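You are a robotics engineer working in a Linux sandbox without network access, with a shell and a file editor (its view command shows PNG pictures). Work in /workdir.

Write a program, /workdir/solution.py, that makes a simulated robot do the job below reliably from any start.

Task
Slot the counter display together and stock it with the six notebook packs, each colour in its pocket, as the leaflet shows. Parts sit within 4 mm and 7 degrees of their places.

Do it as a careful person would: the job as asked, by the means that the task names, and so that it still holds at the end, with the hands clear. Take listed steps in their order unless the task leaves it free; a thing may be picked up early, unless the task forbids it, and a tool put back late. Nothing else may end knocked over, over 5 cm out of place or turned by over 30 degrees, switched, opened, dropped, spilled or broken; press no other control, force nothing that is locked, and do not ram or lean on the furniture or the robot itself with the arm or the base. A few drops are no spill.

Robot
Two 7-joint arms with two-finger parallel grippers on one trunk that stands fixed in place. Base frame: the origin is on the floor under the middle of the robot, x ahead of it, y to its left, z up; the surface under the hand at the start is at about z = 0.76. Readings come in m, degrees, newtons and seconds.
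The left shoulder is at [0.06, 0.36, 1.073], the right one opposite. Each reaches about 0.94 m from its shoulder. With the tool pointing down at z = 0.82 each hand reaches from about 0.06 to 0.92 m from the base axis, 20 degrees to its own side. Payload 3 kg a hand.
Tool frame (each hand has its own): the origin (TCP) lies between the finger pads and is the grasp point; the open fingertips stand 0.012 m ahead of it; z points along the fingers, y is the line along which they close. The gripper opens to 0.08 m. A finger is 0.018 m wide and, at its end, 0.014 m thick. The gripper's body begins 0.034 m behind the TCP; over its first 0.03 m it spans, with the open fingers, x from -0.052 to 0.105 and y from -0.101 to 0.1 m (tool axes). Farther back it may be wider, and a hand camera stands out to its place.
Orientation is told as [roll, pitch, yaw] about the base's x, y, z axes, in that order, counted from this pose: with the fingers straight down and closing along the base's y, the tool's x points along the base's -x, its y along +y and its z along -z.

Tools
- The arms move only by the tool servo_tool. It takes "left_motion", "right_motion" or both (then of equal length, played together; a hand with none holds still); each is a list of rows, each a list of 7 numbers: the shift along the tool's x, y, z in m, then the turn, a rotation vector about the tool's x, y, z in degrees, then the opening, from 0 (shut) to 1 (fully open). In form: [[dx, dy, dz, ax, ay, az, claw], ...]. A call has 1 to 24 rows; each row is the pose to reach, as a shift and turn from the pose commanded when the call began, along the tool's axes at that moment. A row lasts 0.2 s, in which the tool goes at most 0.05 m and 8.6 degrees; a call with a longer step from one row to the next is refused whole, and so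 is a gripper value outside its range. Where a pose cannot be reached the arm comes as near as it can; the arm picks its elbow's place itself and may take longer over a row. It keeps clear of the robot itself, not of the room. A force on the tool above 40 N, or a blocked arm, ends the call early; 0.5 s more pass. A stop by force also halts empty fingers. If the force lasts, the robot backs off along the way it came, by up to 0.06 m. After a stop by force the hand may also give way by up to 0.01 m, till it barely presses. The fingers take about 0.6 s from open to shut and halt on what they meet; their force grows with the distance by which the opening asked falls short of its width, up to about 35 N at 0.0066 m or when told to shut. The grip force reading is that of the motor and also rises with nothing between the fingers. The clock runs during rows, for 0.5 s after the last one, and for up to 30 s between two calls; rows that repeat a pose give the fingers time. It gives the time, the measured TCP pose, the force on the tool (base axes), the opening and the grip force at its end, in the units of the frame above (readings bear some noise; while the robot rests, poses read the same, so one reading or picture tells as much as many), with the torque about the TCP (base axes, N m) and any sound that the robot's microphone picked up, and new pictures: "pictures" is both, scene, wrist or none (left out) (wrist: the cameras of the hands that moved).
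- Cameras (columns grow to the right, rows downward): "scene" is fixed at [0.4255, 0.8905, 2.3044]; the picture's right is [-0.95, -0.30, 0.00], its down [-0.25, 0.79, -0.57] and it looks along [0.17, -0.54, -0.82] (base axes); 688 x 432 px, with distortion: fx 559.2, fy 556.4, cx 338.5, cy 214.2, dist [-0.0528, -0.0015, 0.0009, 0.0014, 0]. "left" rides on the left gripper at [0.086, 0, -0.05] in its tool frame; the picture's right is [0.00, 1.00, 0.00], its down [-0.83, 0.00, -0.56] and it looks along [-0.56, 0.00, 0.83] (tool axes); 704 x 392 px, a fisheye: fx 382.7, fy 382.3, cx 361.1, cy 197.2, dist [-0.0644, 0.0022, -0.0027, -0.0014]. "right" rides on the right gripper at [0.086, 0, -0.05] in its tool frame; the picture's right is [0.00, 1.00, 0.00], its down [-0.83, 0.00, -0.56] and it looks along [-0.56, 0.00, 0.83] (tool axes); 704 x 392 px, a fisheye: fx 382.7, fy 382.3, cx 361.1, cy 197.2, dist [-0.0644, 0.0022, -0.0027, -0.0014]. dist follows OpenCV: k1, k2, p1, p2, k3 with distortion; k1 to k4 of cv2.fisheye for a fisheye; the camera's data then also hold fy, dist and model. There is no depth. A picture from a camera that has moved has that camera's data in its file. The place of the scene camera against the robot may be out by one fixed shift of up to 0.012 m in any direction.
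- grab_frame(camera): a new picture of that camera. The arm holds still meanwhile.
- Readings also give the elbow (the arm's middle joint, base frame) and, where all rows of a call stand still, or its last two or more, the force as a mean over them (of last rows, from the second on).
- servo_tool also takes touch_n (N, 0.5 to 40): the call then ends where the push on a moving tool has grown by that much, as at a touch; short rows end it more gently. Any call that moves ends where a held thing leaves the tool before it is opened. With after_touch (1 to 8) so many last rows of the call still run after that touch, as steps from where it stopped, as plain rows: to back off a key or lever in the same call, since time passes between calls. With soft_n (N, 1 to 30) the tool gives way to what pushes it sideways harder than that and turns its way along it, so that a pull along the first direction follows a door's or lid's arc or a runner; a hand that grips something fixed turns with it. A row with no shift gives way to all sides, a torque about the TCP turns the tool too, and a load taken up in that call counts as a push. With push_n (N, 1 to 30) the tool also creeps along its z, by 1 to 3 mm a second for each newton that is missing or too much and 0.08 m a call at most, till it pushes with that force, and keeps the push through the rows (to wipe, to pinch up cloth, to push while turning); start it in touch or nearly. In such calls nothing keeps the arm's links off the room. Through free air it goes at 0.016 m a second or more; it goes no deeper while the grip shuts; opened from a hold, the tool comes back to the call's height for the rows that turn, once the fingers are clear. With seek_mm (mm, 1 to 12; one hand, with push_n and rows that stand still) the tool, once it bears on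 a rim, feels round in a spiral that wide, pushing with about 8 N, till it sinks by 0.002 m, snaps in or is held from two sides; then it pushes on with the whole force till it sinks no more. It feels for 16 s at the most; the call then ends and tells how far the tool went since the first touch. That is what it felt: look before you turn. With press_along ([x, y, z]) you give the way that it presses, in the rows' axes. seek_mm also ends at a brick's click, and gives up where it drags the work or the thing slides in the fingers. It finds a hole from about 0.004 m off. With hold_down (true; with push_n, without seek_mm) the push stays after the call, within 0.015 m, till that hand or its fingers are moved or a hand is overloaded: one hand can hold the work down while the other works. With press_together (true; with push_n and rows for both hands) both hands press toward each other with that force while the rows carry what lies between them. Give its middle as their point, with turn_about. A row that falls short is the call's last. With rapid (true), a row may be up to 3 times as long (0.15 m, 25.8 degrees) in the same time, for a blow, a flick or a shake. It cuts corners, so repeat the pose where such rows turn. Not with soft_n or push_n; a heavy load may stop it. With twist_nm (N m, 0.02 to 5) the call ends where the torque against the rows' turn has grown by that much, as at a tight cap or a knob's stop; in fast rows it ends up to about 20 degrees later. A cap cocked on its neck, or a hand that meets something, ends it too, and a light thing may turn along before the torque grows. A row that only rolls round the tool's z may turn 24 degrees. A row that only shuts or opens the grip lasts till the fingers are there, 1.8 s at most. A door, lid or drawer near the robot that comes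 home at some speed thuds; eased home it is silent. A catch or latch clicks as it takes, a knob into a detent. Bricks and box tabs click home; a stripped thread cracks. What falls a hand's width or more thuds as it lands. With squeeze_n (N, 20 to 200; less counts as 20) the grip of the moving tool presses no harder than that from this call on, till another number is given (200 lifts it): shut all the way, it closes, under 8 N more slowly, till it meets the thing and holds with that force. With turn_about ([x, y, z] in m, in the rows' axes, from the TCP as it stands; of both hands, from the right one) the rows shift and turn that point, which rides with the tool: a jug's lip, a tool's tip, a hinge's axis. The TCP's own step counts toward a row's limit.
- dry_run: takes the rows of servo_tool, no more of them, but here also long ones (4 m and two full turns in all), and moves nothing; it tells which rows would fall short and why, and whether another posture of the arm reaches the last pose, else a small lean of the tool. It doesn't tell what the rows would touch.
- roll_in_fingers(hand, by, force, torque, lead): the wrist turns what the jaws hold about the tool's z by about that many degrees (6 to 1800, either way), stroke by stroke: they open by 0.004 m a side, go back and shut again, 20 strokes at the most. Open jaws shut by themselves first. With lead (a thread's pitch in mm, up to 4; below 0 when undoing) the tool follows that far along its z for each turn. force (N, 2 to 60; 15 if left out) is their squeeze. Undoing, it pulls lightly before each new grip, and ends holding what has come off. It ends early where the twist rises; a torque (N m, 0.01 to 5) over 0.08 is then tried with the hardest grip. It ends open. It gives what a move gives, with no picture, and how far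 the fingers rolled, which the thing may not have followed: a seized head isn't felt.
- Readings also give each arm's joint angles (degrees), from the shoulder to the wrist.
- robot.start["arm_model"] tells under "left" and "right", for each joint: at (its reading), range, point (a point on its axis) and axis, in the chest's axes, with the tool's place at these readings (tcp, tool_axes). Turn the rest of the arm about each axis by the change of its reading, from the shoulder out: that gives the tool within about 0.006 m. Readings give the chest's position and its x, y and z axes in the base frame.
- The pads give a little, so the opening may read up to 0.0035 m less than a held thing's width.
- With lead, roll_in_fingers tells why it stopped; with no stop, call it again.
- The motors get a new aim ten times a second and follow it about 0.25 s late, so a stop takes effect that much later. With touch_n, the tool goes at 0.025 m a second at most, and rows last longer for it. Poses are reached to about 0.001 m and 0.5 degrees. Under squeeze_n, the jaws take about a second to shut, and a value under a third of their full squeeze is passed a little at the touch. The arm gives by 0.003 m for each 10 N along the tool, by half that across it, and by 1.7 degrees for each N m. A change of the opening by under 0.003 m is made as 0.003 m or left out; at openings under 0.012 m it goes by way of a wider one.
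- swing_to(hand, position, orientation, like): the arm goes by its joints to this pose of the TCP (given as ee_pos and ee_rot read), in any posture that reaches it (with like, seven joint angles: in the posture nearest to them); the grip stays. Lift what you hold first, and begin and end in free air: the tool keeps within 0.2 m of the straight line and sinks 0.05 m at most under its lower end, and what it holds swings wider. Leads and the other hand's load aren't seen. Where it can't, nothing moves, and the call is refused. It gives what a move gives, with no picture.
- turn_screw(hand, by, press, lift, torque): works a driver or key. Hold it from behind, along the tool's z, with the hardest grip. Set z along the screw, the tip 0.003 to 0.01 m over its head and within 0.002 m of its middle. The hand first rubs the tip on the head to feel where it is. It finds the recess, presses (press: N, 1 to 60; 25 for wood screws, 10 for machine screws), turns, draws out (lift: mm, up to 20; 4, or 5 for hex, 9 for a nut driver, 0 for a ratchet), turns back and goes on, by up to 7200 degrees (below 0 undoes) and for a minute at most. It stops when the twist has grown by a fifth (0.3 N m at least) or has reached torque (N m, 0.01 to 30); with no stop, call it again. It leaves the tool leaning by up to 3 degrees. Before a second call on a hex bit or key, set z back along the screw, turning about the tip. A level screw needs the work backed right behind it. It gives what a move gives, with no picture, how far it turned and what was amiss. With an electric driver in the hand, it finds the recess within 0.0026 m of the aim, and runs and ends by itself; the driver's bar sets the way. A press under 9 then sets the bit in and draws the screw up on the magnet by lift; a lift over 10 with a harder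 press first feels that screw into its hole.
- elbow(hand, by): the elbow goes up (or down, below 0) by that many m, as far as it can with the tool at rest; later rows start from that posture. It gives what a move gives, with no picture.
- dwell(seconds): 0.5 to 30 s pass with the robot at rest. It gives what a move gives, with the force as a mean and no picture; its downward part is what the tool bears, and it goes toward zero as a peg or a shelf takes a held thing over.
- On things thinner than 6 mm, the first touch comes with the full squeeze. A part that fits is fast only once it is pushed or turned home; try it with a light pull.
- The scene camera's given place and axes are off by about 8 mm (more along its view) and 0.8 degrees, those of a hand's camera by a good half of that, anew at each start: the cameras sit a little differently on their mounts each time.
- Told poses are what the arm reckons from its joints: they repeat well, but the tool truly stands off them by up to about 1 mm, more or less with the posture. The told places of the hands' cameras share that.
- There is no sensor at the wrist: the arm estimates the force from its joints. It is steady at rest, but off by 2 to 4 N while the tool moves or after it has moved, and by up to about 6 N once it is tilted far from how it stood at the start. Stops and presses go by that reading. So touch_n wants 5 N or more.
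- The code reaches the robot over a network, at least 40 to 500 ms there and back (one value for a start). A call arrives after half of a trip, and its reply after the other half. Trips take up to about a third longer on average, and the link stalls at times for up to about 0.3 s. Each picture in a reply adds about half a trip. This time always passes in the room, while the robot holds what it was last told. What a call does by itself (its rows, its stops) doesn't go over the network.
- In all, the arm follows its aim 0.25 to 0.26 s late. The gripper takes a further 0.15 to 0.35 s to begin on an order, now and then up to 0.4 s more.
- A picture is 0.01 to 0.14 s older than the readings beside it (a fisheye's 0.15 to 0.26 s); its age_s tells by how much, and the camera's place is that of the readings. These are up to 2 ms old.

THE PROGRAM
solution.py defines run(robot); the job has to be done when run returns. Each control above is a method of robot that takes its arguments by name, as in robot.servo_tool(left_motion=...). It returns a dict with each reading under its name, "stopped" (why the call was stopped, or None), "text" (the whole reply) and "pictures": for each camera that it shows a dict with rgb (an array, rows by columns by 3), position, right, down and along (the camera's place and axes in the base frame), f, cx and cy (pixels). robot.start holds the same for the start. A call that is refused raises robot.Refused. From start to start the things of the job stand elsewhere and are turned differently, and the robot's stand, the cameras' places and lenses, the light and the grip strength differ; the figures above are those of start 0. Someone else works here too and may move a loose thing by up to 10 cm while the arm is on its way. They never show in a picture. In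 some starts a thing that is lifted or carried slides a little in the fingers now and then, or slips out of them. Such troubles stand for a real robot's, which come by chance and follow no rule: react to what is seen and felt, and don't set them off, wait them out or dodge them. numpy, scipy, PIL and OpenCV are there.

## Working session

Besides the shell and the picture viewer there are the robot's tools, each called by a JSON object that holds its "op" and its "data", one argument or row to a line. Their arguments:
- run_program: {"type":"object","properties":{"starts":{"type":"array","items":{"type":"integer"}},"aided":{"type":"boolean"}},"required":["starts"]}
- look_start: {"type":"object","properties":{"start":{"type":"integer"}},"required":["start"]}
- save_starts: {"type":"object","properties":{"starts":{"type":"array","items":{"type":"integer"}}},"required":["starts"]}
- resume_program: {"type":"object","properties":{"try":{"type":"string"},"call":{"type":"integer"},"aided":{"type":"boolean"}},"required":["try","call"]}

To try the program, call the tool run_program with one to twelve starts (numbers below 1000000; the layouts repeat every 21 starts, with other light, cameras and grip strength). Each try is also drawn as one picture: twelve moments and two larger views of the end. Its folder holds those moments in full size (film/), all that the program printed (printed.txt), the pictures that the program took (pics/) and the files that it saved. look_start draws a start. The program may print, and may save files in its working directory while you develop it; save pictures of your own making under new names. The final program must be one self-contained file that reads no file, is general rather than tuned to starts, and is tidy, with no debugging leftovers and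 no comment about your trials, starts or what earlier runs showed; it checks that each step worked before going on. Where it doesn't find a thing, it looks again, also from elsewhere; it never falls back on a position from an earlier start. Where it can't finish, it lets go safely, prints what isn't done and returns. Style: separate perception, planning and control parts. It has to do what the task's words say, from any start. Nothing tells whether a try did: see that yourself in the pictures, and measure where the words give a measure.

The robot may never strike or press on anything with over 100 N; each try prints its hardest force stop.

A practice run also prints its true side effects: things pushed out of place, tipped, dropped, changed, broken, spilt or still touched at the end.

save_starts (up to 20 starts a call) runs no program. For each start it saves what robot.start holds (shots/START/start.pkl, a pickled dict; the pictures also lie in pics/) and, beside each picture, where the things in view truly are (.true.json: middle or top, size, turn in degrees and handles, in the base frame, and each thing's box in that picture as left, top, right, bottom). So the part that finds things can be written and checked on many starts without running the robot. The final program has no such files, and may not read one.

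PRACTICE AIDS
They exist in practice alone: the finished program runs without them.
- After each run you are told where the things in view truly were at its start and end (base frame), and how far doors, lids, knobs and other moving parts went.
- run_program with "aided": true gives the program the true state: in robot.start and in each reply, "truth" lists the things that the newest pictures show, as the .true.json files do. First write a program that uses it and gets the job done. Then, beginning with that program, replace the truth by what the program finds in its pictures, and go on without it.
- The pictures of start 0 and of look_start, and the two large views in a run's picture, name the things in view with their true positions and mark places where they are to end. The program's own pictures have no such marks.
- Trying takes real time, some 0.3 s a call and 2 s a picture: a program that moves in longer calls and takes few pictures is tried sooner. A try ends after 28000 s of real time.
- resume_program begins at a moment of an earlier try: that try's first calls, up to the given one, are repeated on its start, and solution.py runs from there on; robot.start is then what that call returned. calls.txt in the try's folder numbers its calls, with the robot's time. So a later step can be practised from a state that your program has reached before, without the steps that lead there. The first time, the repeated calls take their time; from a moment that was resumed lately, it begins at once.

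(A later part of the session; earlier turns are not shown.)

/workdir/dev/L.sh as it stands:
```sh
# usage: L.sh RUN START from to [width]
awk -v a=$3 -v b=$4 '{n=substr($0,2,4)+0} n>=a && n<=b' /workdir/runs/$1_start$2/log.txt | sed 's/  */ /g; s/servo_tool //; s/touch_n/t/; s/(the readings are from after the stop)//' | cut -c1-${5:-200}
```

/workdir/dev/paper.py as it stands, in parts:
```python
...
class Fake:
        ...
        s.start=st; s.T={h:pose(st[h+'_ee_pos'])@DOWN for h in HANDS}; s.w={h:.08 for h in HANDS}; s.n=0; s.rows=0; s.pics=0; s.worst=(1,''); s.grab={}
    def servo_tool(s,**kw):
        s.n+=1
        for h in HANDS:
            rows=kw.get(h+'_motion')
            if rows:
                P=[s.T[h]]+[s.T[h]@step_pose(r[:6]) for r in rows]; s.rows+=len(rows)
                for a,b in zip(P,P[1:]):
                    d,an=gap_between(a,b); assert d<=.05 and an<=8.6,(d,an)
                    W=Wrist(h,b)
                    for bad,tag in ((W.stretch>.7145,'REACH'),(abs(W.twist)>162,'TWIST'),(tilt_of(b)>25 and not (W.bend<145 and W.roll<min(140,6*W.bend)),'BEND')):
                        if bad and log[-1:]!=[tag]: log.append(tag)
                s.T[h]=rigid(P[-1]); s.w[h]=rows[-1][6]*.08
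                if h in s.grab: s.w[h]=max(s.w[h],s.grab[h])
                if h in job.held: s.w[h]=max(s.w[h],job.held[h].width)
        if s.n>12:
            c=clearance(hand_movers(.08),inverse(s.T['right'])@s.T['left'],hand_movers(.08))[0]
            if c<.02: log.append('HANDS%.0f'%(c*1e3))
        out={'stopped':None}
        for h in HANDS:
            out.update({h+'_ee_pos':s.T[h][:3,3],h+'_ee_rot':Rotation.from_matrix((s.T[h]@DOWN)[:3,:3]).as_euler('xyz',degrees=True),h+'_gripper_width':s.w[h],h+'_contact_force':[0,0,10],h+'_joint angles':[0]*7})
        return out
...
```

```bash
cd /workdir && bash dev/L.sh 028 24 20 150 210 | grep -v "lower " | head -70; bash dev/L.sh 028 26 55 240 210 | grep -v "lower " | head -90
```

```text
[ 20 60.7] . {'t': 8.0} r [ 0.5151 -0.1941 0.7914] F[0.7, 1.6, 0.8] w0.041
[ 24 64.9] close_on tall riser right (0.0 0.0 32.0 | 0.00 0.00 0.00) tool (513.9 -194.1 792.0 | 0.00 0.00 84.20) True w 0.0294
[ 24 64.9] lift tall riser right
[ 25 66.6] put_down tall riser (440.0 -319.4 760.0 | 0.00 0.00 90.00)
[ 27 73.7] . {'t': 8.0} STOP row 20 (right hand): touch r [ 0.4395 -0.3196 0.792 ] F[-0.6, 1.6, 1.3] w0.0294
[ 32 83.0] confirm low riser True (0.05 -6.36 0.00 | 0.00 -0.00 -0.35) sup 0.92
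[ 35 89.7] . {'t': 8.0} l [ 0.5516 -0.0673 0.7778] F[1.4, 2.3, 0.6] w0.041
[ 38 92.8] close_on low riser left (0.0 0.0 18.0 | 0.00 0.00 -180.00) tool (552.5 -67.5 778.0 | 0.00 0.00 -105.96) True w 0.0294
[ 38 92.8] lift low riser left
[ 39 94.5] put_down low riser (490.0 305.6 760.0 | 0.00 0.00 0.00)
[ 41 102.7] . {'t': 8.0} STOP row 20 (left hand): touch l [0.4899 0.3051 0.7781] F[-0.5, 1.5, 1.8] w0.0294
[ 43 105.4] drag plinth right 20 (684.5 -113.5 798.0 | 0.00 0.00 90.00) (448.2 -47.0 798.0 | 0.00 0.00 90.00)
[ 48 117.7] confirm plinth True (1.48 1.65 0.00 | 0.00 0.00 0.03) sup 0.97
[ 50 121.5] . {'t': 6} STOP row 10 (right hand): touch r [ 0.6848 -0.1133 0.7981] F[0.7, 2.2, 1.8] w0.0
[ 54 129.8] confirm plinth True (19.57 30.63 -0.00 | 0.00 0.00 -0.57) sup 0.53
[ 54 129.8] dragged to (563.5 -88.3 760.0 | -0.00 -0.00 -85.49)
[ 54 129.8] drag plinth right 20 (480.1 -42.7 798.0 | 0.00 0.00 90.00) (446.7 -24.3 798.0 | 0.00 0.00 90.00)
[ 57 132.2] confirm plinth True (-1.10 12.84 0.00 | -0.00 0.00 0.16) sup 0.65
[ 57 132.2] dragged to (576.2 -86.2 760.0 | -0.00 -0.00 -85.33)
[ 57 132.2] drag plinth right 20 (494.1 -57.4 798.0 | 0.00 0.00 90.00) (447.9 -41.1 798.0 | 0.00 0.00 90.00)
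[ 60 134.3] confirm plinth True (0.43 14.08 0.00 | -0.00 -0.00 -0.12) sup 0.98
[ 60 134.3] dragged to (590.3 -85.5 760.0 | -0.00 -0.00 -85.45)
[ 60 134.3] drag plinth right 20 (508.9 -64.6 798.0 | 0.00 0.00 90.00) (448.6 -49.0 798.0 | 0.00 0.00 90.00)
[ 65 140.1] . {'t': 6} STOP row 9 (right hand): touch r [ 0.5093 -0.0645 0.7983] F[0.5, 1.4, 1.9] w0.0
[ 69 148.3] confirm plinth True (14.84 32.63 -0.00 | -0.00 0.00 -1.58) sup 0.55
[ 69 148.3] dragged to (564.2 -83.4 760.0 | -0.00 0.00 -86.92)
[ 69 148.3] drag plinth right 20 (482.9 -51.6 798.0 | 0.00 0.00 90.00) (448.7 -38.2 798.0 | 0.00 0.00 90.00)
[ 72 151.1] confirm plinth True (-0.13 11.02 0.00 | 0.00 -0.00 -0.07) sup 0.97
[ 72 151.1] dragged to (575.2 -82.6 760.0 | -0.00 -0.00 -86.99)
[ 72 151.1] drag plinth right 20 (494.4 -60.1 798.0 | 0.00 0.00 90.00) (449.2 -47.4 798.0 | 0.00 0.00 90.00)
[ 77 156.9] . {'t': 6} STOP row 9 (right hand): touch r [ 0.4942 -0.06 0.7982] F[-0.3, 2.0, 2.5] w0.0
[ 81 165.0] confirm plinth True (12.96 35.71 0.00 | 0.00 -0.00 -0.71) sup 0.83
[ 81 165.0] dragged to (567.4 -81.5 760.0 | 0.00 -0.00 -87.72)
[ 81 165.0] drag plinth right 20 (486.9 -56.7 798.0 | 0.00 0.00 90.00) (449.4 -45.1 798.0 | 0.00 0.00 90.00)
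[ 84 167.6] confirm plinth True (-0.02 4.87 -0.00 | -0.00 0.00 0.42) sup 0.98
[ 86 171.3] . {'t': 6} STOP row 9 (right hand): touch r [ 0.4869 -0.0565 0.7984] F[-0.4, 2.2, 1.6] w0.0
[ 90 179.5] confirm plinth True (14.63 23.31 -0.00 | -0.00 0.00 -3.06) sup 0.98
[ 90 179.5] dragged to (564.8 -85.1 760.0 | -0.00 -0.00 -90.36)
[ 90 179.5] drag plinth right 20 (485.5 -50.6 798.0 | 0.00 0.00 90.00) (450.7 -35.5 798.0 | 0.00 0.00 90.00)
[ 93 182.0] confirm plinth True (-1.78 -1.08 0.00 | 0.00 -0.00 0.13) sup 0.97
[ 95 185.5] . {'t': 6} STOP row 8 (right hand): touch r [ 0.4854 -0.0496 0.7984] F[1.2, 1.4, 0.7] w0.0
[ 99 193.8] confirm plinth True (11.78 24.59 -0.00 | -0.00 0.00 -1.18) sup 0.97
[ 99 193.8] dragged to (559.4 -82.5 760.0 | -0.00 -0.00 -91.41)
[ 99 193.8] drag plinth right 20 (480.7 -48.9 798.0 | 0.00 0.00 90.00) (451.3 -36.4 798.0 | 0.00 0.00 90.00)
[ 102 196.3] confirm plinth True (0.32 -1.05 0.00 | 0.00 0.00 -0.00) sup 0.97
[ 104 200.0] . {'t': 6} STOP row 8 (right hand): touch r [ 0.4811 -0.049 0.7984] F[-0.5, 2.0, 1.7] w0.0
[ 105 205.5] . {} STOP row 22 (right hand): the force on the tool passed its limit at 40 N ; the commande r [ 0.4645 -0.0416 0.7984] F[0.7, 1.8, 1.7] w0.0
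[ 107 206.9] confirm plinth True (6.60 16.64 -0.00 | 0.00 -0.00 -0.24) sup 0.98
[ 107 206.9] dragged to (558.2 -82.4 760.0 | -0.00 -0.00 -91.65)
[ 107 206.9] drag plinth right 20 (479.6 -47.8 798.0 | 0.00 0.00 90.00) (451.5 -35.3 798.0 | 0.00 0.00 90.00)
[ 112 212.7] . {'t': 6} STOP row 7 (right hand): touch r [ 0.48 -0.0478 0.7984] F[0.7, 1.3, 1.5] w0.0
[ 116 220.9] confirm plinth True (10.24 22.82 -0.00 | -0.00 -0.00 -0.07) sup 0.98
[ 116 220.9] dragged to (558.0 -82.8 760.0 | -0.00 -0.00 -91.58)
[ 116 220.9] drag plinth right 20 (479.5 -46.9 798.0 | 0.00 0.00 90.00) (451.5 -34.1 798.0 | 0.00 0.00 90.00)
[ 119 223.3] confirm plinth True (-0.81 -0.65 0.00 | 0.00 0.00 0.02) sup 0.97
[ 121 226.9] . {'t': 6} STOP row 9 (right hand): touch r [ 0.4795 -0.0464 0.7982] F[-0.9, 1.5, 1.2] w0.0
[ 125 235.0] confirm plinth True (9.61 23.00 -0.00 | -0.00 -0.00 -0.01) sup 0.98
[ 125 235.0] dragged to (558.0 -81.8 760.0 | -0.00 -0.00 -91.56)
[ 125 235.0] drag plinth right 20 (479.4 -48.7 798.0 | 0.00 0.00 90.00) (451.4 -36.9 798.0 | 0.00 0.00 90.00)
[ 130 241.3] . {'t': 6} STOP row 9 (right hand): touch r [ 0.4796 -0.0485 0.7983] F[1.2, 1.6, 1.1] w0.0
[ 134 249.4] confirm plinth True (9.64 23.65 -0.00 | -0.00 -0.00 -0.08) sup 0.98
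[ 134 249.4] dragged to (557.6 -81.5 760.0 | -0.00 -0.00 -91.69)
[ 134 249.4] Trouble: the plinth could not be brought within reach
[ 134 249.4] RECOVER
[ 138 254.4] ===== bring_plinth
[ 138 254.4] drag plinth right 20 (479.1 -48.9 798.0 | 0.00 0.00 90.00) (451.4 -37.4 798.0 | 0.00 0.00 90.00)
[ 141 257.3] confirm plinth True (-0.50 -1.01 0.00 | 0.00 0.00 0.04) sup 0.98
[ 143 260.9] . {'t': 6} STOP row 9 (right hand): touch r [ 0.4792 -0.0491 0.7982] F[-0.1, 1.9, 1.1] w0.0
[ 147 269.1] confirm plinth True (9.46 23.34 -0.00 | -0.00 -0.00 -0.04) sup 0.98
[ 147 269.1] dragged to (557.1 -81.3 760.0 | -0.00 -0.00 -91.69)
[ 58 145.1] confirm plinth True (4.78 1.19 0.00 | -0.00 0.00 -0.00) sup 0.97
[ 58 145.1] dragged to (543.1 0.3 760.0 | -0.00 0.00 -1.90)
[ 58 145.1] turn
[ 61 159.8] unwind right [-140.4, 63.9, 120.5, 144.2, -50.9, 84.9, 9.1] -> [8.3, -36.4, -38.3, 147.8, -24.1, 64.2, -13.1] 5.9s
[ 67 171.7] confirm plinth True (0.55 -3.64 0.00 | 0.00 0.00 -0.17) sup 0.79
[ 68 175.5] . {'t': 10} l [0.5476 0.1224 0.7868] F[0.0, 1.0, 0.1] w0.0 r [ 0.5395 -0.1122 0.7865] F[0.1, 0.0, 0.9] w0.0
[ 69 177.2] . {'push_n': 12, 'press_together': True} STOP row 5 (left hand): the arm was blocked (forearm on the other arm); the commanded pose is now the measured one l [0.5495 0.1203 0.7855] F[0.1, 0.3, 0.6] 
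[ 70 178.5] . {'push_n': 12, 'press_together': True} STOP row 4 (right hand): the arm was blocked (forearm on the other arm); the commanded pose is now the measured one l [0.5529 0.1175 0.7836] F[-0.4, 0.3, 0.3
[ 74 181.2] confirm plinth False (0.00 0.00 0.00 | 0.00 0.00 0.00) sup 0.05
[ 78 192.7] find_again plinth True (12.41 11.15 0.00 | 0.00 0.00 55.70)
[ 78 192.7] turned to (546.1 -4.5 760.0 | 0.00 0.00 -1.99)
[ 78 192.7] turn
[ 85 207.2] confirm plinth True (-2.24 -1.53 -0.00 | -0.00 0.00 -0.03) sup 0.72
[ 86 211.0] . {'t': 10} l [0.5504 0.1077 0.7862] F[-1.0, -0.6, 0.3] w0.0 r [ 0.5413 -0.1261 0.7864] F[-1.1, 2.1, -0.2] w0.0
[ 87 212.5] . {'push_n': 12, 'press_together': True} STOP row 4 (right hand): the arm was blocked (forearm on the other arm); the commanded pose is now the measured one l [0.5532 0.1059 0.7846] F[-1.3, -0.5, 1.
[ 88 213.9] . {'push_n': 12, 'press_together': True} STOP row 3 (right hand): the arm was blocked (forearm on the other arm); the commanded pose is now the measured one l [0.5554 0.1038 0.7837] F[-0.5, 0.3, 0.9
[ 92 216.6] confirm plinth False (0.00 0.00 0.00 | 0.00 0.00 0.00) sup 0.04
[ 96 226.4] find_again plinth True (5.66 14.00 -0.00 | -0.00 0.00 55.86)
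[ 96 226.4] turned to (544.9 2.7 760.0 | -0.00 0.00 -1.87)
[ 96 226.4] turn
[ 102 243.9] confirm plinth True (-1.23 -5.40 0.00 | 0.00 -0.00 -0.19) sup 0.75
[ 102 243.9] turned to (543.5 -2.7 760.0 | -0.00 -0.00 -2.06)
[ 102 243.9] turn
[ 108 258.9] confirm plinth True (-1.25 -0.82 -0.00 | -0.00 -0.00 0.19) sup 0.60
[ 109 262.7] . {'t': 10} l [0.5478 0.1097 0.786 ] F[0.1, -0.4, 1.7] w0.0 r [ 0.5392 -0.1246 0.786 ] F[-1.3, 0.1, 0.1] w0.0
[ 110 264.4] . {'push_n': 12, 'press_together': True} STOP row 5 (right hand): the arm was blocked (forearm on the other arm); the commanded pose is now the measured one l [0.5502 0.1035 0.7848] F[-0.3, 0.3, 1.
[ 111 265.8] . {'push_n': 12, 'press_together': True} STOP row 4 (right hand): the arm was blocked (forearm on the other arm); the commanded pose is now the measured one l [0.5521 0.1009 0.7835] F[0.1, 0.4, 1.2
[ 115 268.5] confirm plinth False (0.00 0.00 0.00 | 0.00 0.00 0.00) sup 0.04
[ 120 280.7] find_again plinth True (13.05 10.27 0.00 | 0.00 0.00 55.67)
[ 120 280.7] turned to (545.6 -5.6 760.0 | 0.00 -0.00 -2.09)
[ 120 280.7] turn
[ 128 296.7] confirm plinth True (-1.61 6.32 -0.00 | 0.00 0.00 0.14) sup 0.64
[ 128 296.7] turned to (544.3 0.8 760.0 | 0.00 0.00 -1.95)
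[ 128 296.7] turn
[ 136 314.1] confirm plinth True (-0.35 -5.71 0.00 | -0.00 -0.00 -0.20) sup 0.77
[ 136 314.1] turned to (543.7 -4.9 760.0 | 0.00 0.00 -2.14)
[ 136 314.1] turn
[ 143 333.0] . {'t': 10} l [0.5479 0.1074 0.7864] F[-1.3, 0.1, 0.9] w0.0 r [ 0.5396 -0.1262 0.7865] F[-1.3, 0.5, 0.1] w0.0
[ 144 334.6] . {'push_n': 12, 'press_together': True} STOP row 5 (right hand): the arm was blocked (forearm on the other arm); the commanded pose is now the measured one l [0.55 0.103 0.7845] F[-1.1, -0.1, 0.4]
[ 145 335.9] . {'push_n': 12, 'press_together': True} STOP row 3 (right hand): the arm was blocked (forearm on the other arm); the commanded pose is now the measured one l [0.5518 0.1016 0.7824] F[-0.8, 0.0, -0
[ 149 338.7] confirm plinth False (0.00 0.00 0.00 | 0.00 0.00 0.00) sup 0.05
[ 153 348.5] find_again plinth True (8.74 9.98 0.00 | 0.00 -0.00 55.81)
[ 153 348.5] turned to (543.1 -2.1 760.0 | -0.00 -0.00 -1.98)
[ 153 348.5] turn
[ 155 359.7] unwind right [102.4, 37.5, -139.2, 147.7, 26.0, 64.9, -54.8] -> [8.5, -36.6, -38.7, 147.9, -24.3, 64.3, -13.4] 4.5s
[ 161 372.8] confirm plinth True (0.48 -3.00 -0.00 | -0.00 -0.00 -0.20) sup 0.66
[ 162 376.6] . {'t': 10} l [0.5467 0.1107 0.7857] F[-1.9, 0.8, 1.6] w0.0 r [ 0.5387 -0.1236 0.7856] F[0.0, -0.4, 0.6] w0.0
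[ 163 379.4] . {'push_n': 12, 'press_together': True} l [0.5461 0.1006 0.7859] F[-4.4, 10.7, 3.4] w0.0 r [ 0.5391 -0.1143 0.7861] F[-2.3, -13.9, 2.9] w0.0
[ 164 384.2] . {'push_n': 12, 'press_together': True} l [0.6192 0.0531 0.7841] F[10.8, 8.0, -3.7] w0.0 r [ 0.4325 -0.0564 0.7832] F[-10.5, -9.0, -5.3] w0.0
[ 168 386.9] confirm plinth True (3.41 -2.00 0.00 | 0.00 0.00 0.95) sup 0.67
[ 168 386.9] turned to (530.1 -3.9 760.0 | 0.00 0.00 -56.77)
[ 168 386.9] turn
[ 175 405.8] confirm plinth True (-7.73 3.37 0.00 | -0.00 -0.00 -0.06) sup 0.67
[ 175 405.8] turned to (528.7 4.4 760.0 | -0.00 -0.00 -56.83)
[ 175 405.8] turn
[ 183 425.0] . {'t': 10} l [0.4763 0.1497 0.7856] F[-0.6, 0.7, 0.7] w0.0 r [ 0.5823 -0.1412 0.7864] F[-1.3, 0.1, -0.2] w0.0
[ 184 427.8] . {'push_n': 12, 'press_together': True} l [0.4789 0.1404 0.7854] F[-3.2, 8.5, 1.2] w0.0 r [ 0.5808 -0.1352 0.7864] F[4.9, -13.0, -0.3] w0.0
[ 185 429.3] . {'push_n': 12, 'press_together': True} STOP row 4 (left hand): the force on the tool passed its limit at 40 N ; the commanded l [0.4853 0.1438 0.7854] F[-1.7, 1.5, 0.7] w0.0008 r [ 0.5732 -0.1368
[ 189 432.0] confirm plinth False (0.00 0.00 0.00 | 0.00 0.00 0.00) sup 0.07
[ 193 443.9] find_again plinth True (0.14 -2.09 0.00 | 0.00 0.00 29.71)
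[ 193 443.9] turned to (527.9 -0.1 760.0 | 0.00 0.00 -60.29)
[ 193 443.9] turn
[ 199 459.0] confirm plinth True (-6.38 0.77 -0.00 | -0.00 -0.00 -0.13) sup 0.71
[ 199 459.0] turned to (525.4 5.8 760.0 | -0.00 -0.00 -60.41)
[ 199 459.0] Trouble: the plinth could not be brought within reach
[ 199 459.0] RECOVER
[ 203 465.4] ===== bring_plinth
[ 203 465.4] turn
[ 210 482.6] . {'t': 10} l [0.481 0.1538 0.7862] F[-0.9, 0.5, 0.2] w0.0 r [ 0.5693 -0.1431 0.7847] F[-1.6, -0.5, -1.0] w0.0
[ 211 485.4] . {'push_n': 12, 'press_together': True} l [0.4842 0.1444 0.7863] F[-5.4, 9.7, 2.3] w0.0 r [ 0.5683 -0.1373 0.7853] F[1.9, -12.6, 0.1] w0.0
[ 212 486.7] . {'push_n': 12, 'press_together': True} STOP row 3 (left hand): the force on the tool passed its limit at 40 N ; the commanded l [0.4868 0.1461 0.7858] F[-2.1, 2.5, 0.4] w0.0 r [ 0.5653 -0.1375 0.
[ 216 489.4] confirm plinth False (0.00 0.00 0.00 | 0.00 0.00 0.00) sup 0.08
[ 220 501.4] find_again plinth True (-1.43 -4.62 0.00 | 0.00 0.00 27.81)
[ 220 501.4] turned to (525.3 1.5 760.0 | 0.00 0.00 -62.19)
[ 220 501.4] turn
[ 226 516.0] confirm plinth True (-6.51 0.62 0.00 | -0.00 -0.00 -0.05) sup 0.72
[ 226 516.0] turned to (522.8 7.6 760.0 | -0.00 0.00 -62.23)
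[ 226 516.0] turn
[ 232 532.9] . {'t': 10} l [0.4525 0.1406 0.7858] F[-0.3, 0.7, 1.1] w0.0 r [ 0.5935 -0.1259 0.7859] F[0.3, 0.0, 0.5] w0.0
[ 233 535.7] . {'push_n': 12, 'press_together': True} l [0.4571 0.1325 0.7854] F[-4.2, 8.2, 2.8] w0.0 r [ 0.5907 -0.1209 0.7859] F[7.0, -11.4, -0.2] w0.0
[ 234 538.7] . {'push_n': 12, 'press_together': True} l [0.5315 0.1427 0.7839] F[-0.9, 12.2, -3.3] w0.0 r [ 0.5271 -0.1439 0.7835] F[-1.2, -13.9, -3.0] w0.0
[ 238 541.4] confirm plinth True (-1.85 0.16 0.00 | 0.00 0.00 1.53) sup 0.70
[ 238 541.4] turned to (529.6 2.4 760.0 | -0.00 0.00 -88.47)
[ 238 541.4] ===== calibrate
```

```bash
cd /workdir && for d in runs/027_* runs/026_*; do echo "## $d"; grep -E " drag |dragged|push_n': (15|6)|turned to" $d/log.txt | sed 's/  */ /g; s/servo_tool //; s/(the readings are from after the stop)//' | cut -c1-230 | head -14; done
```

```text
## runs/027_start15
[ 53 125.6] drag plinth right 20 (658.0 -69.5 798.0 | 0.00 0.00 90.00) (450.7 -86.5 798.0 | 0.00 0.00 90.00)
[ 61 148.7] . {'push_n': 15} r [ 0.4562 -0.0862 0.7987] F[8.9, -0.2, 16.3] w0.0
[ 63 150.1] dragged to (545.2 -83.0 760.0 | -0.00 -0.00 -89.74)
[ 63 150.1] drag plinth right 20 (465.7 -67.2 798.0 | 0.00 0.00 90.00) (450.4 -64.2 798.0 | 0.00 0.00 90.00)
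[ 69 161.4] . {'push_n': 15} r [ 0.4594 -0.0658 0.7984] F[15.3, -7.5, 15.6] w0.0
[ 71 162.9] dragged to (535.7 -86.7 760.0 | 0.00 -0.00 -92.98)
## runs/027_start16
[ 54 135.5] drag plinth right 20 (694.1 -118.4 798.0 | 0.00 0.00 90.00) (452.4 -47.1 798.0 | 0.00 0.00 90.00)
[ 61 150.6] . {'push_n': 15} r [ 0.4564 -0.0464 0.7976] F[3.5, -4.7, 16.8] w0.0
[ 63 152.0] dragged to (539.9 -76.1 760.0 | -0.00 -0.00 -99.54)
[ 78 180.6] turned to (535.4 -72.2 760.0 | -0.00 0.00 -91.15)
## runs/027_start18
[ 39 107.6] drag tall riser right 11 (585.0 -259.1 832.0 | 0.00 0.00 0.00) (556.7 -375.7 832.0 | 0.00 0.00 0.00)
[ 49 134.2] . {'push_n': 6} r [ 0.5568 -0.375 0.8317] F[-0.7, 0.4, 6.1] w0.0
[ 51 135.7] dragged to (558.8 -374.9 760.0 | -0.00 -0.00 75.80)
[ 51 135.7] drag plinth left 20 (723.7 56.3 798.0 | 0.00 0.00 -90.00) (450.2 19.2 798.0 | 0.00 0.00 -90.00)
[ 56 147.4] dragged to (810.3 69.0 760.0 | 0.00 -0.00 -91.44)
[ 56 147.4] drag plinth left 20 (730.5 57.9 798.0 | 0.00 0.00 -90.00) (450.2 18.9 798.0 | 0.00 0.00 -90.00)
[ 62 160.1] . {'push_n': 15} l [0.4545 0.0197 0.7983] F[7.6, 0.9, 14.7] w0.0
[ 64 161.6] dragged to (535.3 34.3 760.0 | 0.00 0.00 -89.97)
## runs/027_start19
[ 60 149.4] drag plinth right 20 (697.0 -104.9 798.0 | 0.00 0.00 90.00) (450.4 -97.7 798.0 | 0.00 0.00 90.00)
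[ 68 174.7] . {'push_n': 15} r [ 0.4556 -0.099 0.7982] F[11.9, -3.1, 12.6] w0.0
[ 70 176.2] dragged to (545.6 -96.0 760.0 | -0.00 -0.00 -85.97)
[ 70 176.2] drag plinth right 20 (467.3 -115.9 798.0 | 0.00 0.00 90.00) (451.7 -119.9 798.0 | 0.00 0.00 90.00)
[ 76 187.9] . {'push_n': 15} r [ 0.4563 -0.1178 0.7981] F[13.6, 1.5, 11.7] w0.0
[ 78 189.3] dragged to (544.9 -97.1 760.0 | -0.00 -0.00 -86.19)
[ 78 189.3] drag plinth right 20 (466.2 -112.2 798.0 | 0.00 0.00 90.00) (451.3 -115.1 798.0 | 0.00 0.00 90.00)
[ 84 200.9] . {'push_n': 15} r [ 0.4563 -0.1129 0.7981] F[11.1, 1.4, 10.1] w0.0
[ 86 202.4] dragged to (540.1 -99.2 760.0 | 0.00 -0.00 -87.93)
## runs/027_start20
[ 68 159.5] drag plinth right 20 (654.8 -21.9 798.0 | 0.00 0.00 90.00) (408.9 -57.6 798.0 | 0.00 0.00 90.00)
[ 72 169.7] dragged to (780.5 0.1 760.0 | -0.00 0.00 173.11)
[ 72 169.7] drag plinth right 20 (659.3 -19.3 798.0 | 0.00 0.00 90.00) (408.8 -59.4 798.0 | 0.00 0.00 90.00)
[ 75 172.1] dragged to (775.7 -5.0 760.0 | 0.00 0.00 172.87)
[ 75 172.1] drag plinth right 20 (654.6 -22.2 798.0 | 0.00 0.00 90.00) (408.9 -57.2 798.0 | 0.00 0.00 90.00)
[ 78 174.6] dragged to (781.1 0.5 760.0 | -0.00 0.00 173.06)
[ 78 174.6] drag plinth right 20 (659.9 -19.1 798.0 | 0.00 0.00 90.00) (408.7 -59.6 798.0 | 0.00 0.00 90.00)
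[ 84 186.2] . {'push_n': 15} r [ 0.4158 -0.0567 0.7979] F[13.3, 2.7, 15.3] w0.0
[ 86 187.6] dragged to (533.4 -42.6 760.0 | 0.00 0.00 172.71)
[ 101 220.6] turned to (531.2 -37.1 760.0 | -0.00 0.00 -122.78)
[ 113 244.2] turned to (531.9 -41.7 760.0 | -0.00 0.00 -95.80)
[ 429 774.0] drag low riser left 11 (515.0 272.1 802.0 | 0.00 0.00 0.00) (515.0 392.1 802.0 | 0.00 0.00 0.00)
[ 436 790.8] . {'push_n': 6} STOP row 8 (left hand): the force on the tool passed its limit at 54 N ; the commanded l [0.515 0.3069 0.8021] F[-0.3, -0.4, -1.2] w0.0
[ 438 792.2] dragged to (518.8 290.5 760.0 | -0.00 -0.00 90.14)
## runs/027_start22
[ 66 154.0] drag plinth right 20 (691.6 -75.6 798.0 | 0.00 0.00 90.00) (450.1 -52.3 798.0 | 0.00 0.00 90.00)
[ 73 169.3] . {'push_n': 15} STOP row 6 (right hand): the force on the tool passed its limit at 40 N ; the commanded r [ 0.6824 -0.0763 0.7976] F[-1.1, 0.3, 1.4] w0.0
[ 75 170.6] dragged to (768.2 -83.1 760.0 | -0.00 -0.00 -88.80)
[ 75 170.6] drag plinth right 20 (688.5 -75.4 798.0 | 0.00 0.00 90.00) (450.3 -52.3 798.0 | 0.00 0.00 90.00)
[ 81 181.9] . {'push_n': 15} r [ 0.4573 -0.0513 0.7974] F[12.3, -1.2, 15.2] w0.0022
[ 83 183.4] dragged to (569.7 -64.5 760.0 | 0.00 -0.00 -91.75)
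[ 83 183.4] drag plinth right 20 (490.4 -55.5 798.0 | 0.00 0.00 90.00) (450.7 -51.0 798.0 | 0.00 0.00 90.00)
[ 89 194.7] . {'push_n': 15} r [ 0.454 -0.0511 0.7978] F[1.6, -3.6, 16.7] w0.0007
[ 91 196.3] dragged to (559.0 -69.1 760.0 | 0.00 -0.00 -95.91)
[ 91 196.3] drag plinth right 20 (481.5 -44.8 798.0 | 0.00 0.00 90.00) (452.6 -35.8 798.0 | 0.00 0.00 90.00)
[ 97 207.3] . {'push_n': 15} STOP row 22 (right hand): the force on the tool passed its limit at 40 N ; the commande r [ 0.4601 -0.0385 0.7982] F[0.0, 0.0, 1.9] w0.0
[ 99 208.6] dragged to (549.1 -73.2 760.0 | -0.00 -0.00 -99.72)
[ 113 233.9] turned to (543.4 -70.4 760.0 | -0.00 -0.00 -90.09)
[ 113 233.9] drag plinth right 20 (464.0 -8.6 798.0 | 0.00 0.00 90.00) (450.6 1.8 798.0 | 0.00 0.00 90.00)
## runs/027_start28
[ 59 135.4] drag plinth right 20 (673.7 -52.4 798.0 | 0.00 0.00 90.00) (449.6 -64.3 798.0 | 0.00 0.00 90.00)
[ 63 142.1] dragged to (760.5 -51.5 760.0 | 0.00 -0.00 -77.80)
[ 63 142.1] drag plinth right 20 (679.8 -54.5 798.0 | 0.00 0.00 90.00) (449.3 -63.0 798.0 | 0.00 0.00 90.00)
[ 69 153.4] . {'push_n': 15} r [ 0.4561 -0.0624 0.7975] F[10.4, -0.1, 15.9] w0.0
[ 71 154.8] dragged to (564.0 -57.1 760.0 | 0.00 -0.00 -77.57)
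[ 71 154.8] drag plinth right 20 (484.0 -63.9 798.0 | 0.00 0.00 90.00) (450.1 -66.7 798.0 | 0.00 0.00 90.00)
[ 77 165.7] . {'push_n': 15} r [ 0.4552 -0.0656 0.7978] F[7.7, -3.9, 20.0] w0.0
[ 79 167.1] dragged to (553.3 -64.6 760.0 | 0.00 -0.00 -82.35)
[ 92 194.0] turned to (548.5 -63.5 760.0 | 0.00 -0.00 -88.68)
[ 92 194.0] drag plinth right 20 (468.6 -48.4 798.0 | 0.00 0.00 90.00) (450.1 -45.0 798.0 | 0.00 0.00 90.00)
[ 100 211.4] . {'push_n': 15} r [ 0.4573 -0.0459 0.7978] F[12.9, -2.9, 12.7] w0.0
[ 102 212.8] dragged to (543.1 -68.6 760.0 | 0.00 -0.00 -91.32)
[ 102 212.8] drag plinth right 20 (464.7 -17.3 798.0 | 0.00 0.00 90.00) (451.7 -8.7 798.0 | 0.00 0.00 90.00)
[ 108 224.4] . {'push_n': 15} r [ 0.4551 -0.0095 0.7978] F[4.2, -7.2, 17.6] w0.0
## runs/027_start33
[ 170 431.8] drag plinth left 20 (714.4 36.8 798.0 | 0.00 0.00 -90.00) (448.7 27.0 798.0 | 0.00 0.00 -90.00)
[ 175 441.6] dragged to (789.0 42.2 760.0 | -0.00 0.00 -99.99)
[ 175 441.6] drag plinth left 20 (707.6 38.4 798.0 | 0.00 0.00 -90.00) (448.6 26.2 798.0 | 0.00 0.00 -90.00)
[ 181 454.2] . {'push_n': 15} l [0.4539 0.0239 0.7982] F[9.0, 2.1, 16.7] w0.0
[ 183 455.8] dragged to (540.8 30.0 760.0 | -0.00 0.00 -98.59)
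[ 189 466.5] turned to (537.1 20.9 760.0 | 0.00 -0.00 -98.95)
[ 201 490.5] turned to (535.1 20.5 760.0 | 0.00 -0.00 -91.63)
## runs/026_start0
## runs/026_start10
[ 40 88.2] drag plinth left 20 (696.5 69.1 798.0 | 0.00 0.00 -90.00) (447.9 70.5 798.0 | 0.00 0.00 -90.00)
[ 44 100.2] dragged to (785.2 70.1 760.0 | -0.00 -0.00 -76.27)
[ 44 100.2] drag plinth left 20 (703.4 70.1 798.0 | 0.00 0.00 -90.00) (448.2 70.0 798.0 | 0.00 0.00 -90.00)
[ 50 115.7] . {'push_n': 15} l [0.4525 0.0699 0.7982] F[7.2, 0.7, 14.5] w0.0
[ 52 117.7] dragged to (558.3 75.0 760.0 | -0.00 -0.00 -72.49)
[ 52 117.7] drag plinth left 20 (479.3 61.0 798.0 | 0.00 0.00 -90.00) (451.1 56.0 798.0 | 0.00 0.00 -90.00)
[ 58 133.8] . {'push_n': 15} l [0.4586 0.0556 0.7984] F[15.2, -0.3, 15.7] w0.0
[ 60 135.7] dragged to (547.8 76.8 760.0 | -0.00 -0.00 -69.05)
[ 73 163.7] turned to (530.5 70.3 760.0 | 0.00 -0.00 -87.96)
## runs/026_start11
[ 56 119.4] drag tall riser right 11 (585.7 -307.9 832.0 | 0.00 -15.00 0.00) (601.1 -271.0 832.0 | 0.00 -15.00 0.00)
[ 64 141.9] . {'push_n': 6} r [ 0.6021 -0.2716 0.8332] F[-1.0, -2.3, 5.7] w0.0
[ 66 143.8] dragged to (602.3 -272.7 760.0 | -0.00 0.00 66.23)
[ 79 172.8] drag plinth right 20 (726.1 -103.9 798.0 | 0.00 0.00 90.00) (450.1 -84.3 798.0 | 0.00 0.00 90.00)
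[ 86 193.3] . {'push_n': 15} r [ 0.457 -0.084 0.7979] F[15.1, 0.6, 15.2] w0.0
[ 88 195.2] dragged to (539.6 -91.3 760.0 | -0.00 0.00 92.44)
[ 103 239.9] turned to (529.1 -87.6 760.0 | 0.00 -0.00 153.63)
[ 108 255.9] turned to (528.9 -92.9 760.0 | 0.00 0.00 153.69)
[ 121 289.7] turned to (529.0 -86.5 760.0 | -0.00 -0.00 -122.00)
[ 133 320.9] turned to (535.0 -94.2 760.0 | -0.00 0.00 -98.51)
[ 145 346.9] turned to (533.6 -93.8 760.0 | -0.00 -0.00 -90.21)
[ 265 653.7] drag low riser left 11 (497.2 96.1 802.0 | 0.00 0.00 -90.00) (477.4 98.8 802.0 | 0.00 0.00 -90.00)
[ 273 675.9] . {'push_n': 6} l [0.4791 0.0988 0.8017] F[3.0, 1.0, 6.5] w0.0
[ 275 677.7] dragged to (476.5 99.5 760.0 | -0.00 0.00 -7.52)
## runs/026_start13
## runs/026_start14
## runs/026_start2
[ 54 112.0] drag plinth right 20 (702.6 -71.0 798.0 | 0.00 0.00 90.00) (450.6 -54.9 798.0 | 0.00 0.00 90.00)
[ 61 132.5] . {'push_n': 15} r [ 0.457 -0.0544 0.7982] F[9.8, -0.1, 13.0] w0.0
[ 63 134.2] dragged to (555.2 -72.6 760.0 | -0.00 0.00 77.50)
[ 63 134.2] drag plinth right 20 (481.9 -36.0 798.0 | 0.00 0.00 90.00) (456.7 -23.4 798.0 | 0.00 0.00 90.00)
[ 69 148.2] . {'push_n': 15} r [ 0.4641 -0.0258 0.7984] F[10.3, -8.5, 17.2] w0.0
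[ 71 149.9] dragged to (539.0 -74.7 760.0 | -0.00 0.00 71.58)
[ 90 201.0] turned to (526.0 -61.5 760.0 | -0.00 0.00 35.03)
[ 105 241.9] turned to (528.3 -61.8 760.0 | -0.00 0.00 -57.51)
[ 117 270.0] turned to (533.1 -60.2 760.0 | 0.00 -0.00 -88.32)
## runs/026_start3
## runs/026_start4
## runs/026_start5
## runs/026_start6
## runs/026_start7
[ 57 116.3] drag plinth right 20 (675.5 -52.8 798.0 | 0.00 0.00 90.00) (449.5 -64.0 798.0 | 0.00 0.00 90.00)
[ 64 136.8] dragged to (761.7 -49.4 760.0 | 0.00 -0.00 -77.88)
[ 64 136.8] drag plinth right 20 (681.1 -53.1 798.0 | 0.00 0.00 90.00) (449.5 -63.7 798.0 | 0.00 0.00 90.00)
[ 70 150.5] . {'push_n': 15} r [ 0.4498 -0.0628 0.7916] F[2.8, 0.5, -0.1] w0.0
[ 72 152.3] dragged to (559.9 -65.2 760.0 | 0.00 -0.00 -81.33)
[ 72 152.3] drag plinth right 20 (477.3 -50.8 798.0 | 0.00 0.00 90.00) (447.4 -45.6 798.0 | 0.00 0.00 90.00)
[ 75 156.4] dragged to (571.7 -63.4 760.0 | 0.00 0.00 -81.20)
[ 75 156.4] drag plinth right 20 (490.2 -56.8 798.0 | 0.00 0.00 90.00) (448.5 -53.4 798.0 | 0.00 0.00 90.00)
[ 78 160.4] dragged to (584.4 -61.3 760.0 | 0.00 -0.00 -81.30)
[ 78 160.4] drag plinth right 20 (503.7 -59.4 798.0 | 0.00 0.00 90.00) (449.3 -58.1 798.0 | 0.00 0.00 90.00)
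[ 84 174.8] . {'push_n': 15} r [ 0.4567 -0.0587 0.7981] F[17.5, -1.3, 12.9] w0.0
[ 86 176.6] dragged to (564.2 -70.6 760.0 | 0.00 -0.00 -86.56)
[ 86 176.6] drag plinth right 20 (483.1 -45.4 798.0 | 0.00 0.00 90.00) (448.8 -34.8 798.0 | 0.00 0.00 90.00)
[ 92 191.0] . {'push_n': 15} r [ 0.4569 -0.0367 0.7985] F[16.0, -5.0, 14.8] w0.0
## runs/026_start9
```

```bash
cd /workdir && for s in 21 25 27 29 30; do echo "## $s"; grep -E " drag |dragged|turned to|limit" runs/028_start$s/log.txt | sed 's/  */ /g; s/servo_tool //; s/(the readings are from after the stop)//' | cut -c1-200 | head -34; done; grep -n "drag" src_027/e_job.py; sed -n '/def drag(/,/def nudge/p' src_027/e_job.py
```

```text
## 21
[ 42 100.2] drag plinth right 20 (624.8 -54.8 798.0 | 0.00 0.00 90.00) (408.8 -43.9 798.0 | 0.00 0.00 90.00)
[ 52 120.9] dragged to (546.0 -53.5 760.0 | 0.00 0.00 134.29)
[ 67 152.6] turned to (533.5 -47.5 760.0 | 0.00 0.00 -161.00)
[ 73 168.9] turned to (535.3 -53.5 760.0 | -0.00 -0.00 -161.06)
[ 79 183.6] turned to (533.2 -48.0 760.0 | 0.00 0.00 -161.10)
[ 92 210.3] turned to (532.1 -48.2 760.0 | 0.00 -0.00 -123.48)
[ 105 236.8] turned to (536.8 -53.6 760.0 | -0.00 0.00 -91.42)
## 25
[ 47 106.4] drag plinth left 20 (666.7 40.6 798.0 | 0.00 0.00 -90.00) (450.6 23.9 798.0 | 0.00 0.00 -90.00)
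[ 53 122.5] dragged to (750.1 54.3 760.0 | -0.00 0.00 -89.44)
[ 53 122.5] drag plinth left 20 (670.7 45.5 798.0 | 0.00 0.00 -90.00) (450.6 21.2 798.0 | 0.00 0.00 -90.00)
[ 66 141.8] dragged to (716.6 58.3 760.0 | 0.00 -0.00 95.81)
[ 118 245.2] drag plinth left 20 (637.9 46.4 798.0 | 0.00 0.00 -90.00) (451.3 18.1 798.0 | 0.00 0.00 -90.00)
[ 122 254.7] dragged to (732.7 60.0 760.0 | -0.00 -0.00 96.27)
[ 122 254.7] drag plinth left 20 (654.0 48.3 798.0 | 0.00 0.00 -90.00) (451.3 18.4 798.0 | 0.00 0.00 -90.00)
[ 135 274.4] dragged to (723.3 67.2 760.0 | 0.00 0.00 -78.29)
[ 135 274.4] drag plinth left 20 (645.2 52.2 798.0 | 0.00 0.00 -90.00) (451.9 15.0 798.0 | 0.00 0.00 -90.00)
[ 142 287.5] . {} STOP row 8 (left hand): the force on the tool passed its limit at 40 N ; the commanded l [0.6459 0.0525 0.7987] F[-1.5, -0.6, -0.3] w0.01
[ 144 288.9] dragged to (719.7 64.8 760.0 | -0.00 0.00 -78.57)
[ 144 288.9] drag plinth left 20 (641.5 50.5 798.0 | 0.00 0.00 -90.00) (451.8 15.6 798.0 | 0.00 0.00 -90.00)
[ 157 309.0] dragged to (716.9 66.8 760.0 | 0.00 0.00 -76.69)
[ 157 309.0] drag plinth left 20 (638.8 51.4 798.0 | 0.00 0.00 -90.00) (451.9 14.6 798.0 | 0.00 0.00 -90.00)
[ 171 335.0] dragged to (653.2 49.4 760.0 | -0.00 0.00 -77.12)
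[ 171 335.0] drag plinth left 20 (574.5 37.0 798.0 | 0.00 0.00 -90.00) (451.3 17.6 798.0 | 0.00 0.00 -90.00)
[ 181 353.8] dragged to (563.4 32.5 760.0 | 0.00 0.00 -72.32)
[ 181 353.8] drag plinth left 20 (481.9 26.3 798.0 | 0.00 0.00 -90.00) (448.5 23.8 798.0 | 0.00 0.00 -90.00)
[ 184 356.4] dragged to (573.1 34.5 760.0 | 0.00 -0.00 -72.47)
[ 184 356.4] drag plinth left 20 (492.4 26.0 798.0 | 0.00 0.00 -90.00) (449.3 21.5 798.0 | 0.00 0.00 -90.00)
[ 187 358.5] dragged to (587.2 39.6 760.0 | 0.00 0.00 -72.51)
[ 187 358.5] drag plinth left 20 (508.1 26.3 798.0 | 0.00 0.00 -90.00) (450.8 16.8 798.0 | 0.00 0.00 -90.00)
[ 190 360.6] dragged to (598.0 42.3 760.0 | -0.00 0.00 -72.58)
[ 190 360.6] drag plinth left 20 (519.2 28.0 798.0 | 0.00 0.00 -90.00) (451.2 15.7 798.0 | 0.00 0.00 -90.00)
[ 199 374.5] dragged to (568.3 46.4 760.0 | 0.00 0.00 -62.39)
[ 203 379.1] drag plinth left 20 (495.0 15.0 798.0 | 0.00 0.00 -90.00) (456.7 -1.4 798.0 | 0.00 0.00 -90.00)
[ 212 393.7] dragged to (553.7 47.9 760.0 | -0.00 0.00 -56.31)
[ 212 393.7] drag plinth right 20 (490.1 -0.0 798.0 | 0.00 0.00 90.00) (466.4 -17.9 798.0 | 0.00 0.00 90.00)
[ 216 405.7] dragged to (556.7 39.0 760.0 | 0.00 -0.00 -56.29)
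[ 216 405.7] drag plinth left 20 (478.7 12.8 798.0 | 0.00 0.00 -90.00) (451.9 3.8 798.0 | 0.00 0.00 -90.00)
[ 219 416.2] dragged to (554.0 47.9 760.0 | 0.00 0.00 -56.36)
[ 219 416.2] drag plinth left 20 (490.1 0.3 798.0 | 0.00 0.00 -90.00) (466.1 -17.5 798.0 | 0.00 0.00 -90.00)
[ 228 431.2] dragged to (544.0 44.8 760.0 | -0.00 0.00 -52.91)
[ 233 439.8] turned to (540.6 40.6 760.0 | 0.00 -0.00 -52.97)
## 27
[ 56 148.7] drag plinth right 20 (678.1 -90.0 798.0 | 0.00 0.00 90.00) (438.1 -106.2 798.0 | 0.00 0.00 90.00)
[ 66 173.5] dragged to (545.6 -93.3 760.0 | -0.00 -0.00 -114.39)
[ 79 203.7] turned to (536.2 -98.4 760.0 | -0.00 0.00 -98.97)
[ 91 227.9] turned to (533.8 -97.8 760.0 | 0.00 0.00 -90.72)
[ 437 943.6] drag low riser left 11 (465.0 285.3 802.0 | 0.00 0.00 0.00) (465.0 345.3 802.0 | 0.00 0.00 0.00)
## 29
[ 42 111.7] drag plinth right 20 (683.4 -9.1 798.0 | 0.00 0.00 90.00) (450.7 -25.6 798.0 | 0.00 0.00 90.00)
[ 58 151.3] dragged to (630.4 -14.7 760.0 | 0.00 -0.00 -87.29)
[ 58 151.3] drag plinth right 20 (551.0 -18.9 798.0 | 0.00 0.00 90.00) (450.6 -24.2 798.0 | 0.00 0.00 90.00)
[ 68 172.8] dragged to (562.6 -19.5 760.0 | 0.00 0.00 -93.65)
[ 68 172.8] drag plinth right 20 (482.9 -20.8 798.0 | 0.00 0.00 90.00) (450.3 -21.3 798.0 | 0.00 0.00 90.00)
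[ 75 182.1] dragged to (599.9 -21.4 760.0 | -0.00 0.00 -93.25)
[ 75 182.1] drag plinth right 20 (520.3 -19.8 798.0 | 0.00 0.00 90.00) (450.5 -18.4 798.0 | 0.00 0.00 90.00)
[ 78 185.4] dragged to (612.4 -22.9 760.0 | -0.00 -0.00 -93.33)
[ 78 185.4] drag plinth right 20 (532.9 -20.1 798.0 | 0.00 0.00 90.00) (450.5 -17.2 798.0 | 0.00 0.00 90.00)
[ 87 201.3] dragged to (567.9 -19.6 760.0 | 0.00 0.00 -94.49)
[ 87 201.3] drag plinth right 20 (488.0 -20.4 798.0 | 0.00 0.00 90.00) (450.2 -20.8 798.0 | 0.00 0.00 90.00)
[ 90 205.2] dragged to (579.7 -20.9 760.0 | -0.00 0.00 -94.21)
[ 90 205.2] drag plinth right 20 (500.1 -19.5 798.0 | 0.00 0.00 90.00) (450.4 -18.6 798.0 | 0.00 0.00 90.00)
[ 93 208.0] dragged to (595.3 -22.5 760.0 | -0.00 -0.00 -94.28)
[ 93 208.0] drag plinth right 20 (515.8 -19.5 798.0 | 0.00 0.00 90.00) (450.5 -17.0 798.0 | 0.00 0.00 90.00)
[ 102 224.8] dragged to (559.1 -22.4 760.0 | 0.00 0.00 -98.05)
## 30
[ 42 109.0] drag plinth right 20 (683.1 -55.1 798.0 | 0.00 0.00 90.00) (449.1 -62.6 798.0 | 0.00 0.00 90.00)
[ 56 137.6] dragged to (636.9 -71.5 760.0 | 0.00 -0.00 -86.86)
[ 56 137.6] drag plinth right 20 (556.8 -62.9 798.0 | 0.00 0.00 90.00) (449.9 -51.4 798.0 | 0.00 0.00 90.00)
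[ 66 158.3] dragged to (562.5 -81.7 760.0 | -0.00 -0.00 -102.31)
[ 66 158.3] drag plinth right 20 (491.5 -34.2 798.0 | 0.00 0.00 90.00) (459.0 -12.5 798.0 | 0.00 0.00 90.00)
[ 69 162.0] dragged to (567.6 -83.7 760.0 | -0.00 -0.00 -102.42)
[ 69 162.0] drag plinth right 20 (496.1 -38.6 798.0 | 0.00 0.00 90.00) (458.5 -14.9 798.0 | 0.00 0.00 90.00)
[ 72 164.9] dragged to (580.1 -86.4 760.0 | -0.00 -0.00 -102.41)
[ 72 164.9] drag plinth right 20 (507.2 -48.0 798.0 | 0.00 0.00 90.00) (457.1 -21.5 798.0 | 0.00 0.00 90.00)
[ 75 167.9] dragged to (593.9 -89.3 760.0 | -0.00 -0.00 -102.39)
[ 75 167.9] drag plinth right 20 (519.9 -55.4 798.0 | 0.00 0.00 90.00) (456.0 -26.1 798.0 | 0.00 0.00 90.00)
[ 84 183.5] dragged to (551.3 -91.7 760.0 | 0.00 -0.00 -115.59)
[ 84 183.5] drag plinth right 20 (499.8 -15.2 798.0 | 0.00 0.00 90.00) (478.5 16.5 798.0 | 0.00 0.00 90.00)
[ 93 200.1] dragged to (546.2 -82.7 760.0 | -0.00 -0.00 -115.41)
[ 93 200.1] drag plinth right 20 (493.4 -8.6 798.0 | 0.00 0.00 90.00) (477.2 14.1 798.0 | 0.00 0.00 90.00)
[ 100 214.8] . {} STOP row 6 (right hand): the force on the tool passed its limit at 56 N ; the commanded r [0.48 0.0146 0.7981] F[1.8, 2.4, 0.2] w0.0
[ 102 216.3] dragged to (546.2 -82.4 760.0 | -0.00 -0.00 -115.41)
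[ 102 216.3] drag plinth right 20 (493.1 -9.1 798.0 | 0.00 0.00 90.00) (476.8 13.3 798.0 | 0.00 0.00 90.00)
[ 111 232.8] dragged to (546.0 -82.2 760.0 | -0.00 -0.00 -115.46)
[ 111 232.8] drag plinth right 20 (493.0 -8.6 798.0 | 0.00 0.00 90.00) (477.0 13.6 798.0 | 0.00 0.00 90.00)
[ 119 248.0] . {} STOP row 2 (right hand): the force on the tool passed its limit at 42 N ; the commanded r [0.479 0.0133 0.798 ] F[1.1, 2.5, 0.1] w0.0
[ 120 248.0] dragged to (545.7 -82.1 760.0 | -0.00 -0.00 -115.49)
[ 120 248.0] drag plinth right 20 (493.0 -7.9 798.0 | 0.00 0.00 90.00) (477.3 14.2 798.0 | 0.00 0.00 90.00)
[ 129 264.3] dragged to (545.4 -81.4 760.0 | 0.00 -0.00 -115.50)
[ 129 264.3] drag plinth right 20 (492.4 -7.9 798.0 | 0.00 0.00 90.00) (477.0 13.5 798.0 | 0.00 0.00 90.00)
[ 138 280.3] dragged to (545.0 -80.1 760.0 | -0.00 -0.00 -115.54)
[ 142 285.8] drag plinth right 20 (491.2 -8.3 798.0 | 0.00 0.00 90.00) (476.2 11.8 798.0 | 0.00 0.00 90.00)
[ 151 302.1] dragged to (544.9 -79.8 760.0 | -0.00 -0.00 -115.57)
[ 151 302.1] drag plinth right 20 (491.0 -8.4 798.0 | 0.00 0.00 90.00) (476.0 11.4 798.0 | 0.00 0.00 90.00)
[ 160 318.2] dragged to (545.3 -79.6 760.0 | -0.00 -0.00 -115.60)
[ 160 318.2] drag plinth right 20 (490.7 -9.6 798.0 | 0.00 0.00 90.00) (475.4 10.0 798.0 | 0.00 0.00 90.00)
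[ 169 334.4] dragged to (544.7 -79.0 760.0 | -0.00 -0.00 -115.61)
[ 169 334.4] drag plinth right 20 (490.3 -8.5 798.0 | 0.00 0.00 90.00) (475.6 10.5 798.0 | 0.00 0.00 90.00)
[ 176 348.3] . {} STOP row 3 (right hand): the force on the tool passed its limit at 40 N ; the commanded r [0.4819 0.0041 0.8011] F[3.4, 0.6, 1.8] w0.0
291:    def drag(self, group, hand, tools, newtons):
308:            self.drag(self.table.group_of(part), *plan, 6)
374:                self.drag_plinth()
379:    def drag_plinth(self):
381:        plan = plan_drag(display[0], self.site, self.table.scene(without=display))
384:        self.drag(display, *plan, 15)
    def drag(self, group, hand, tools, newtons):
        """Draws a thing over the table with shut fingertips on its top."""
        arms = self.arms
        if self.hover({hand: tools[0]}, group):
            arms.straight(hand, raised(tools[0], 0.006))
            if self.lower(hand, 0.012, 6) > 0.001:
                start = arms.tool(hand)
                path = [pose(tool[:3, 3] - tools[0][:3, 3]) @ arms.aim[hand] for tool in tools]
                arms.follow({hand: path[:1] * 2 + path}, push_n=newtons)
                arms.aim[hand] = arms.tool(hand)
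                move_bodies(group, pose((arms.tool(hand) - start)[:3, 3] * (1, 1, 0)))
            self.rise_and_see([hand], group)

    def nudge(self, part):
```

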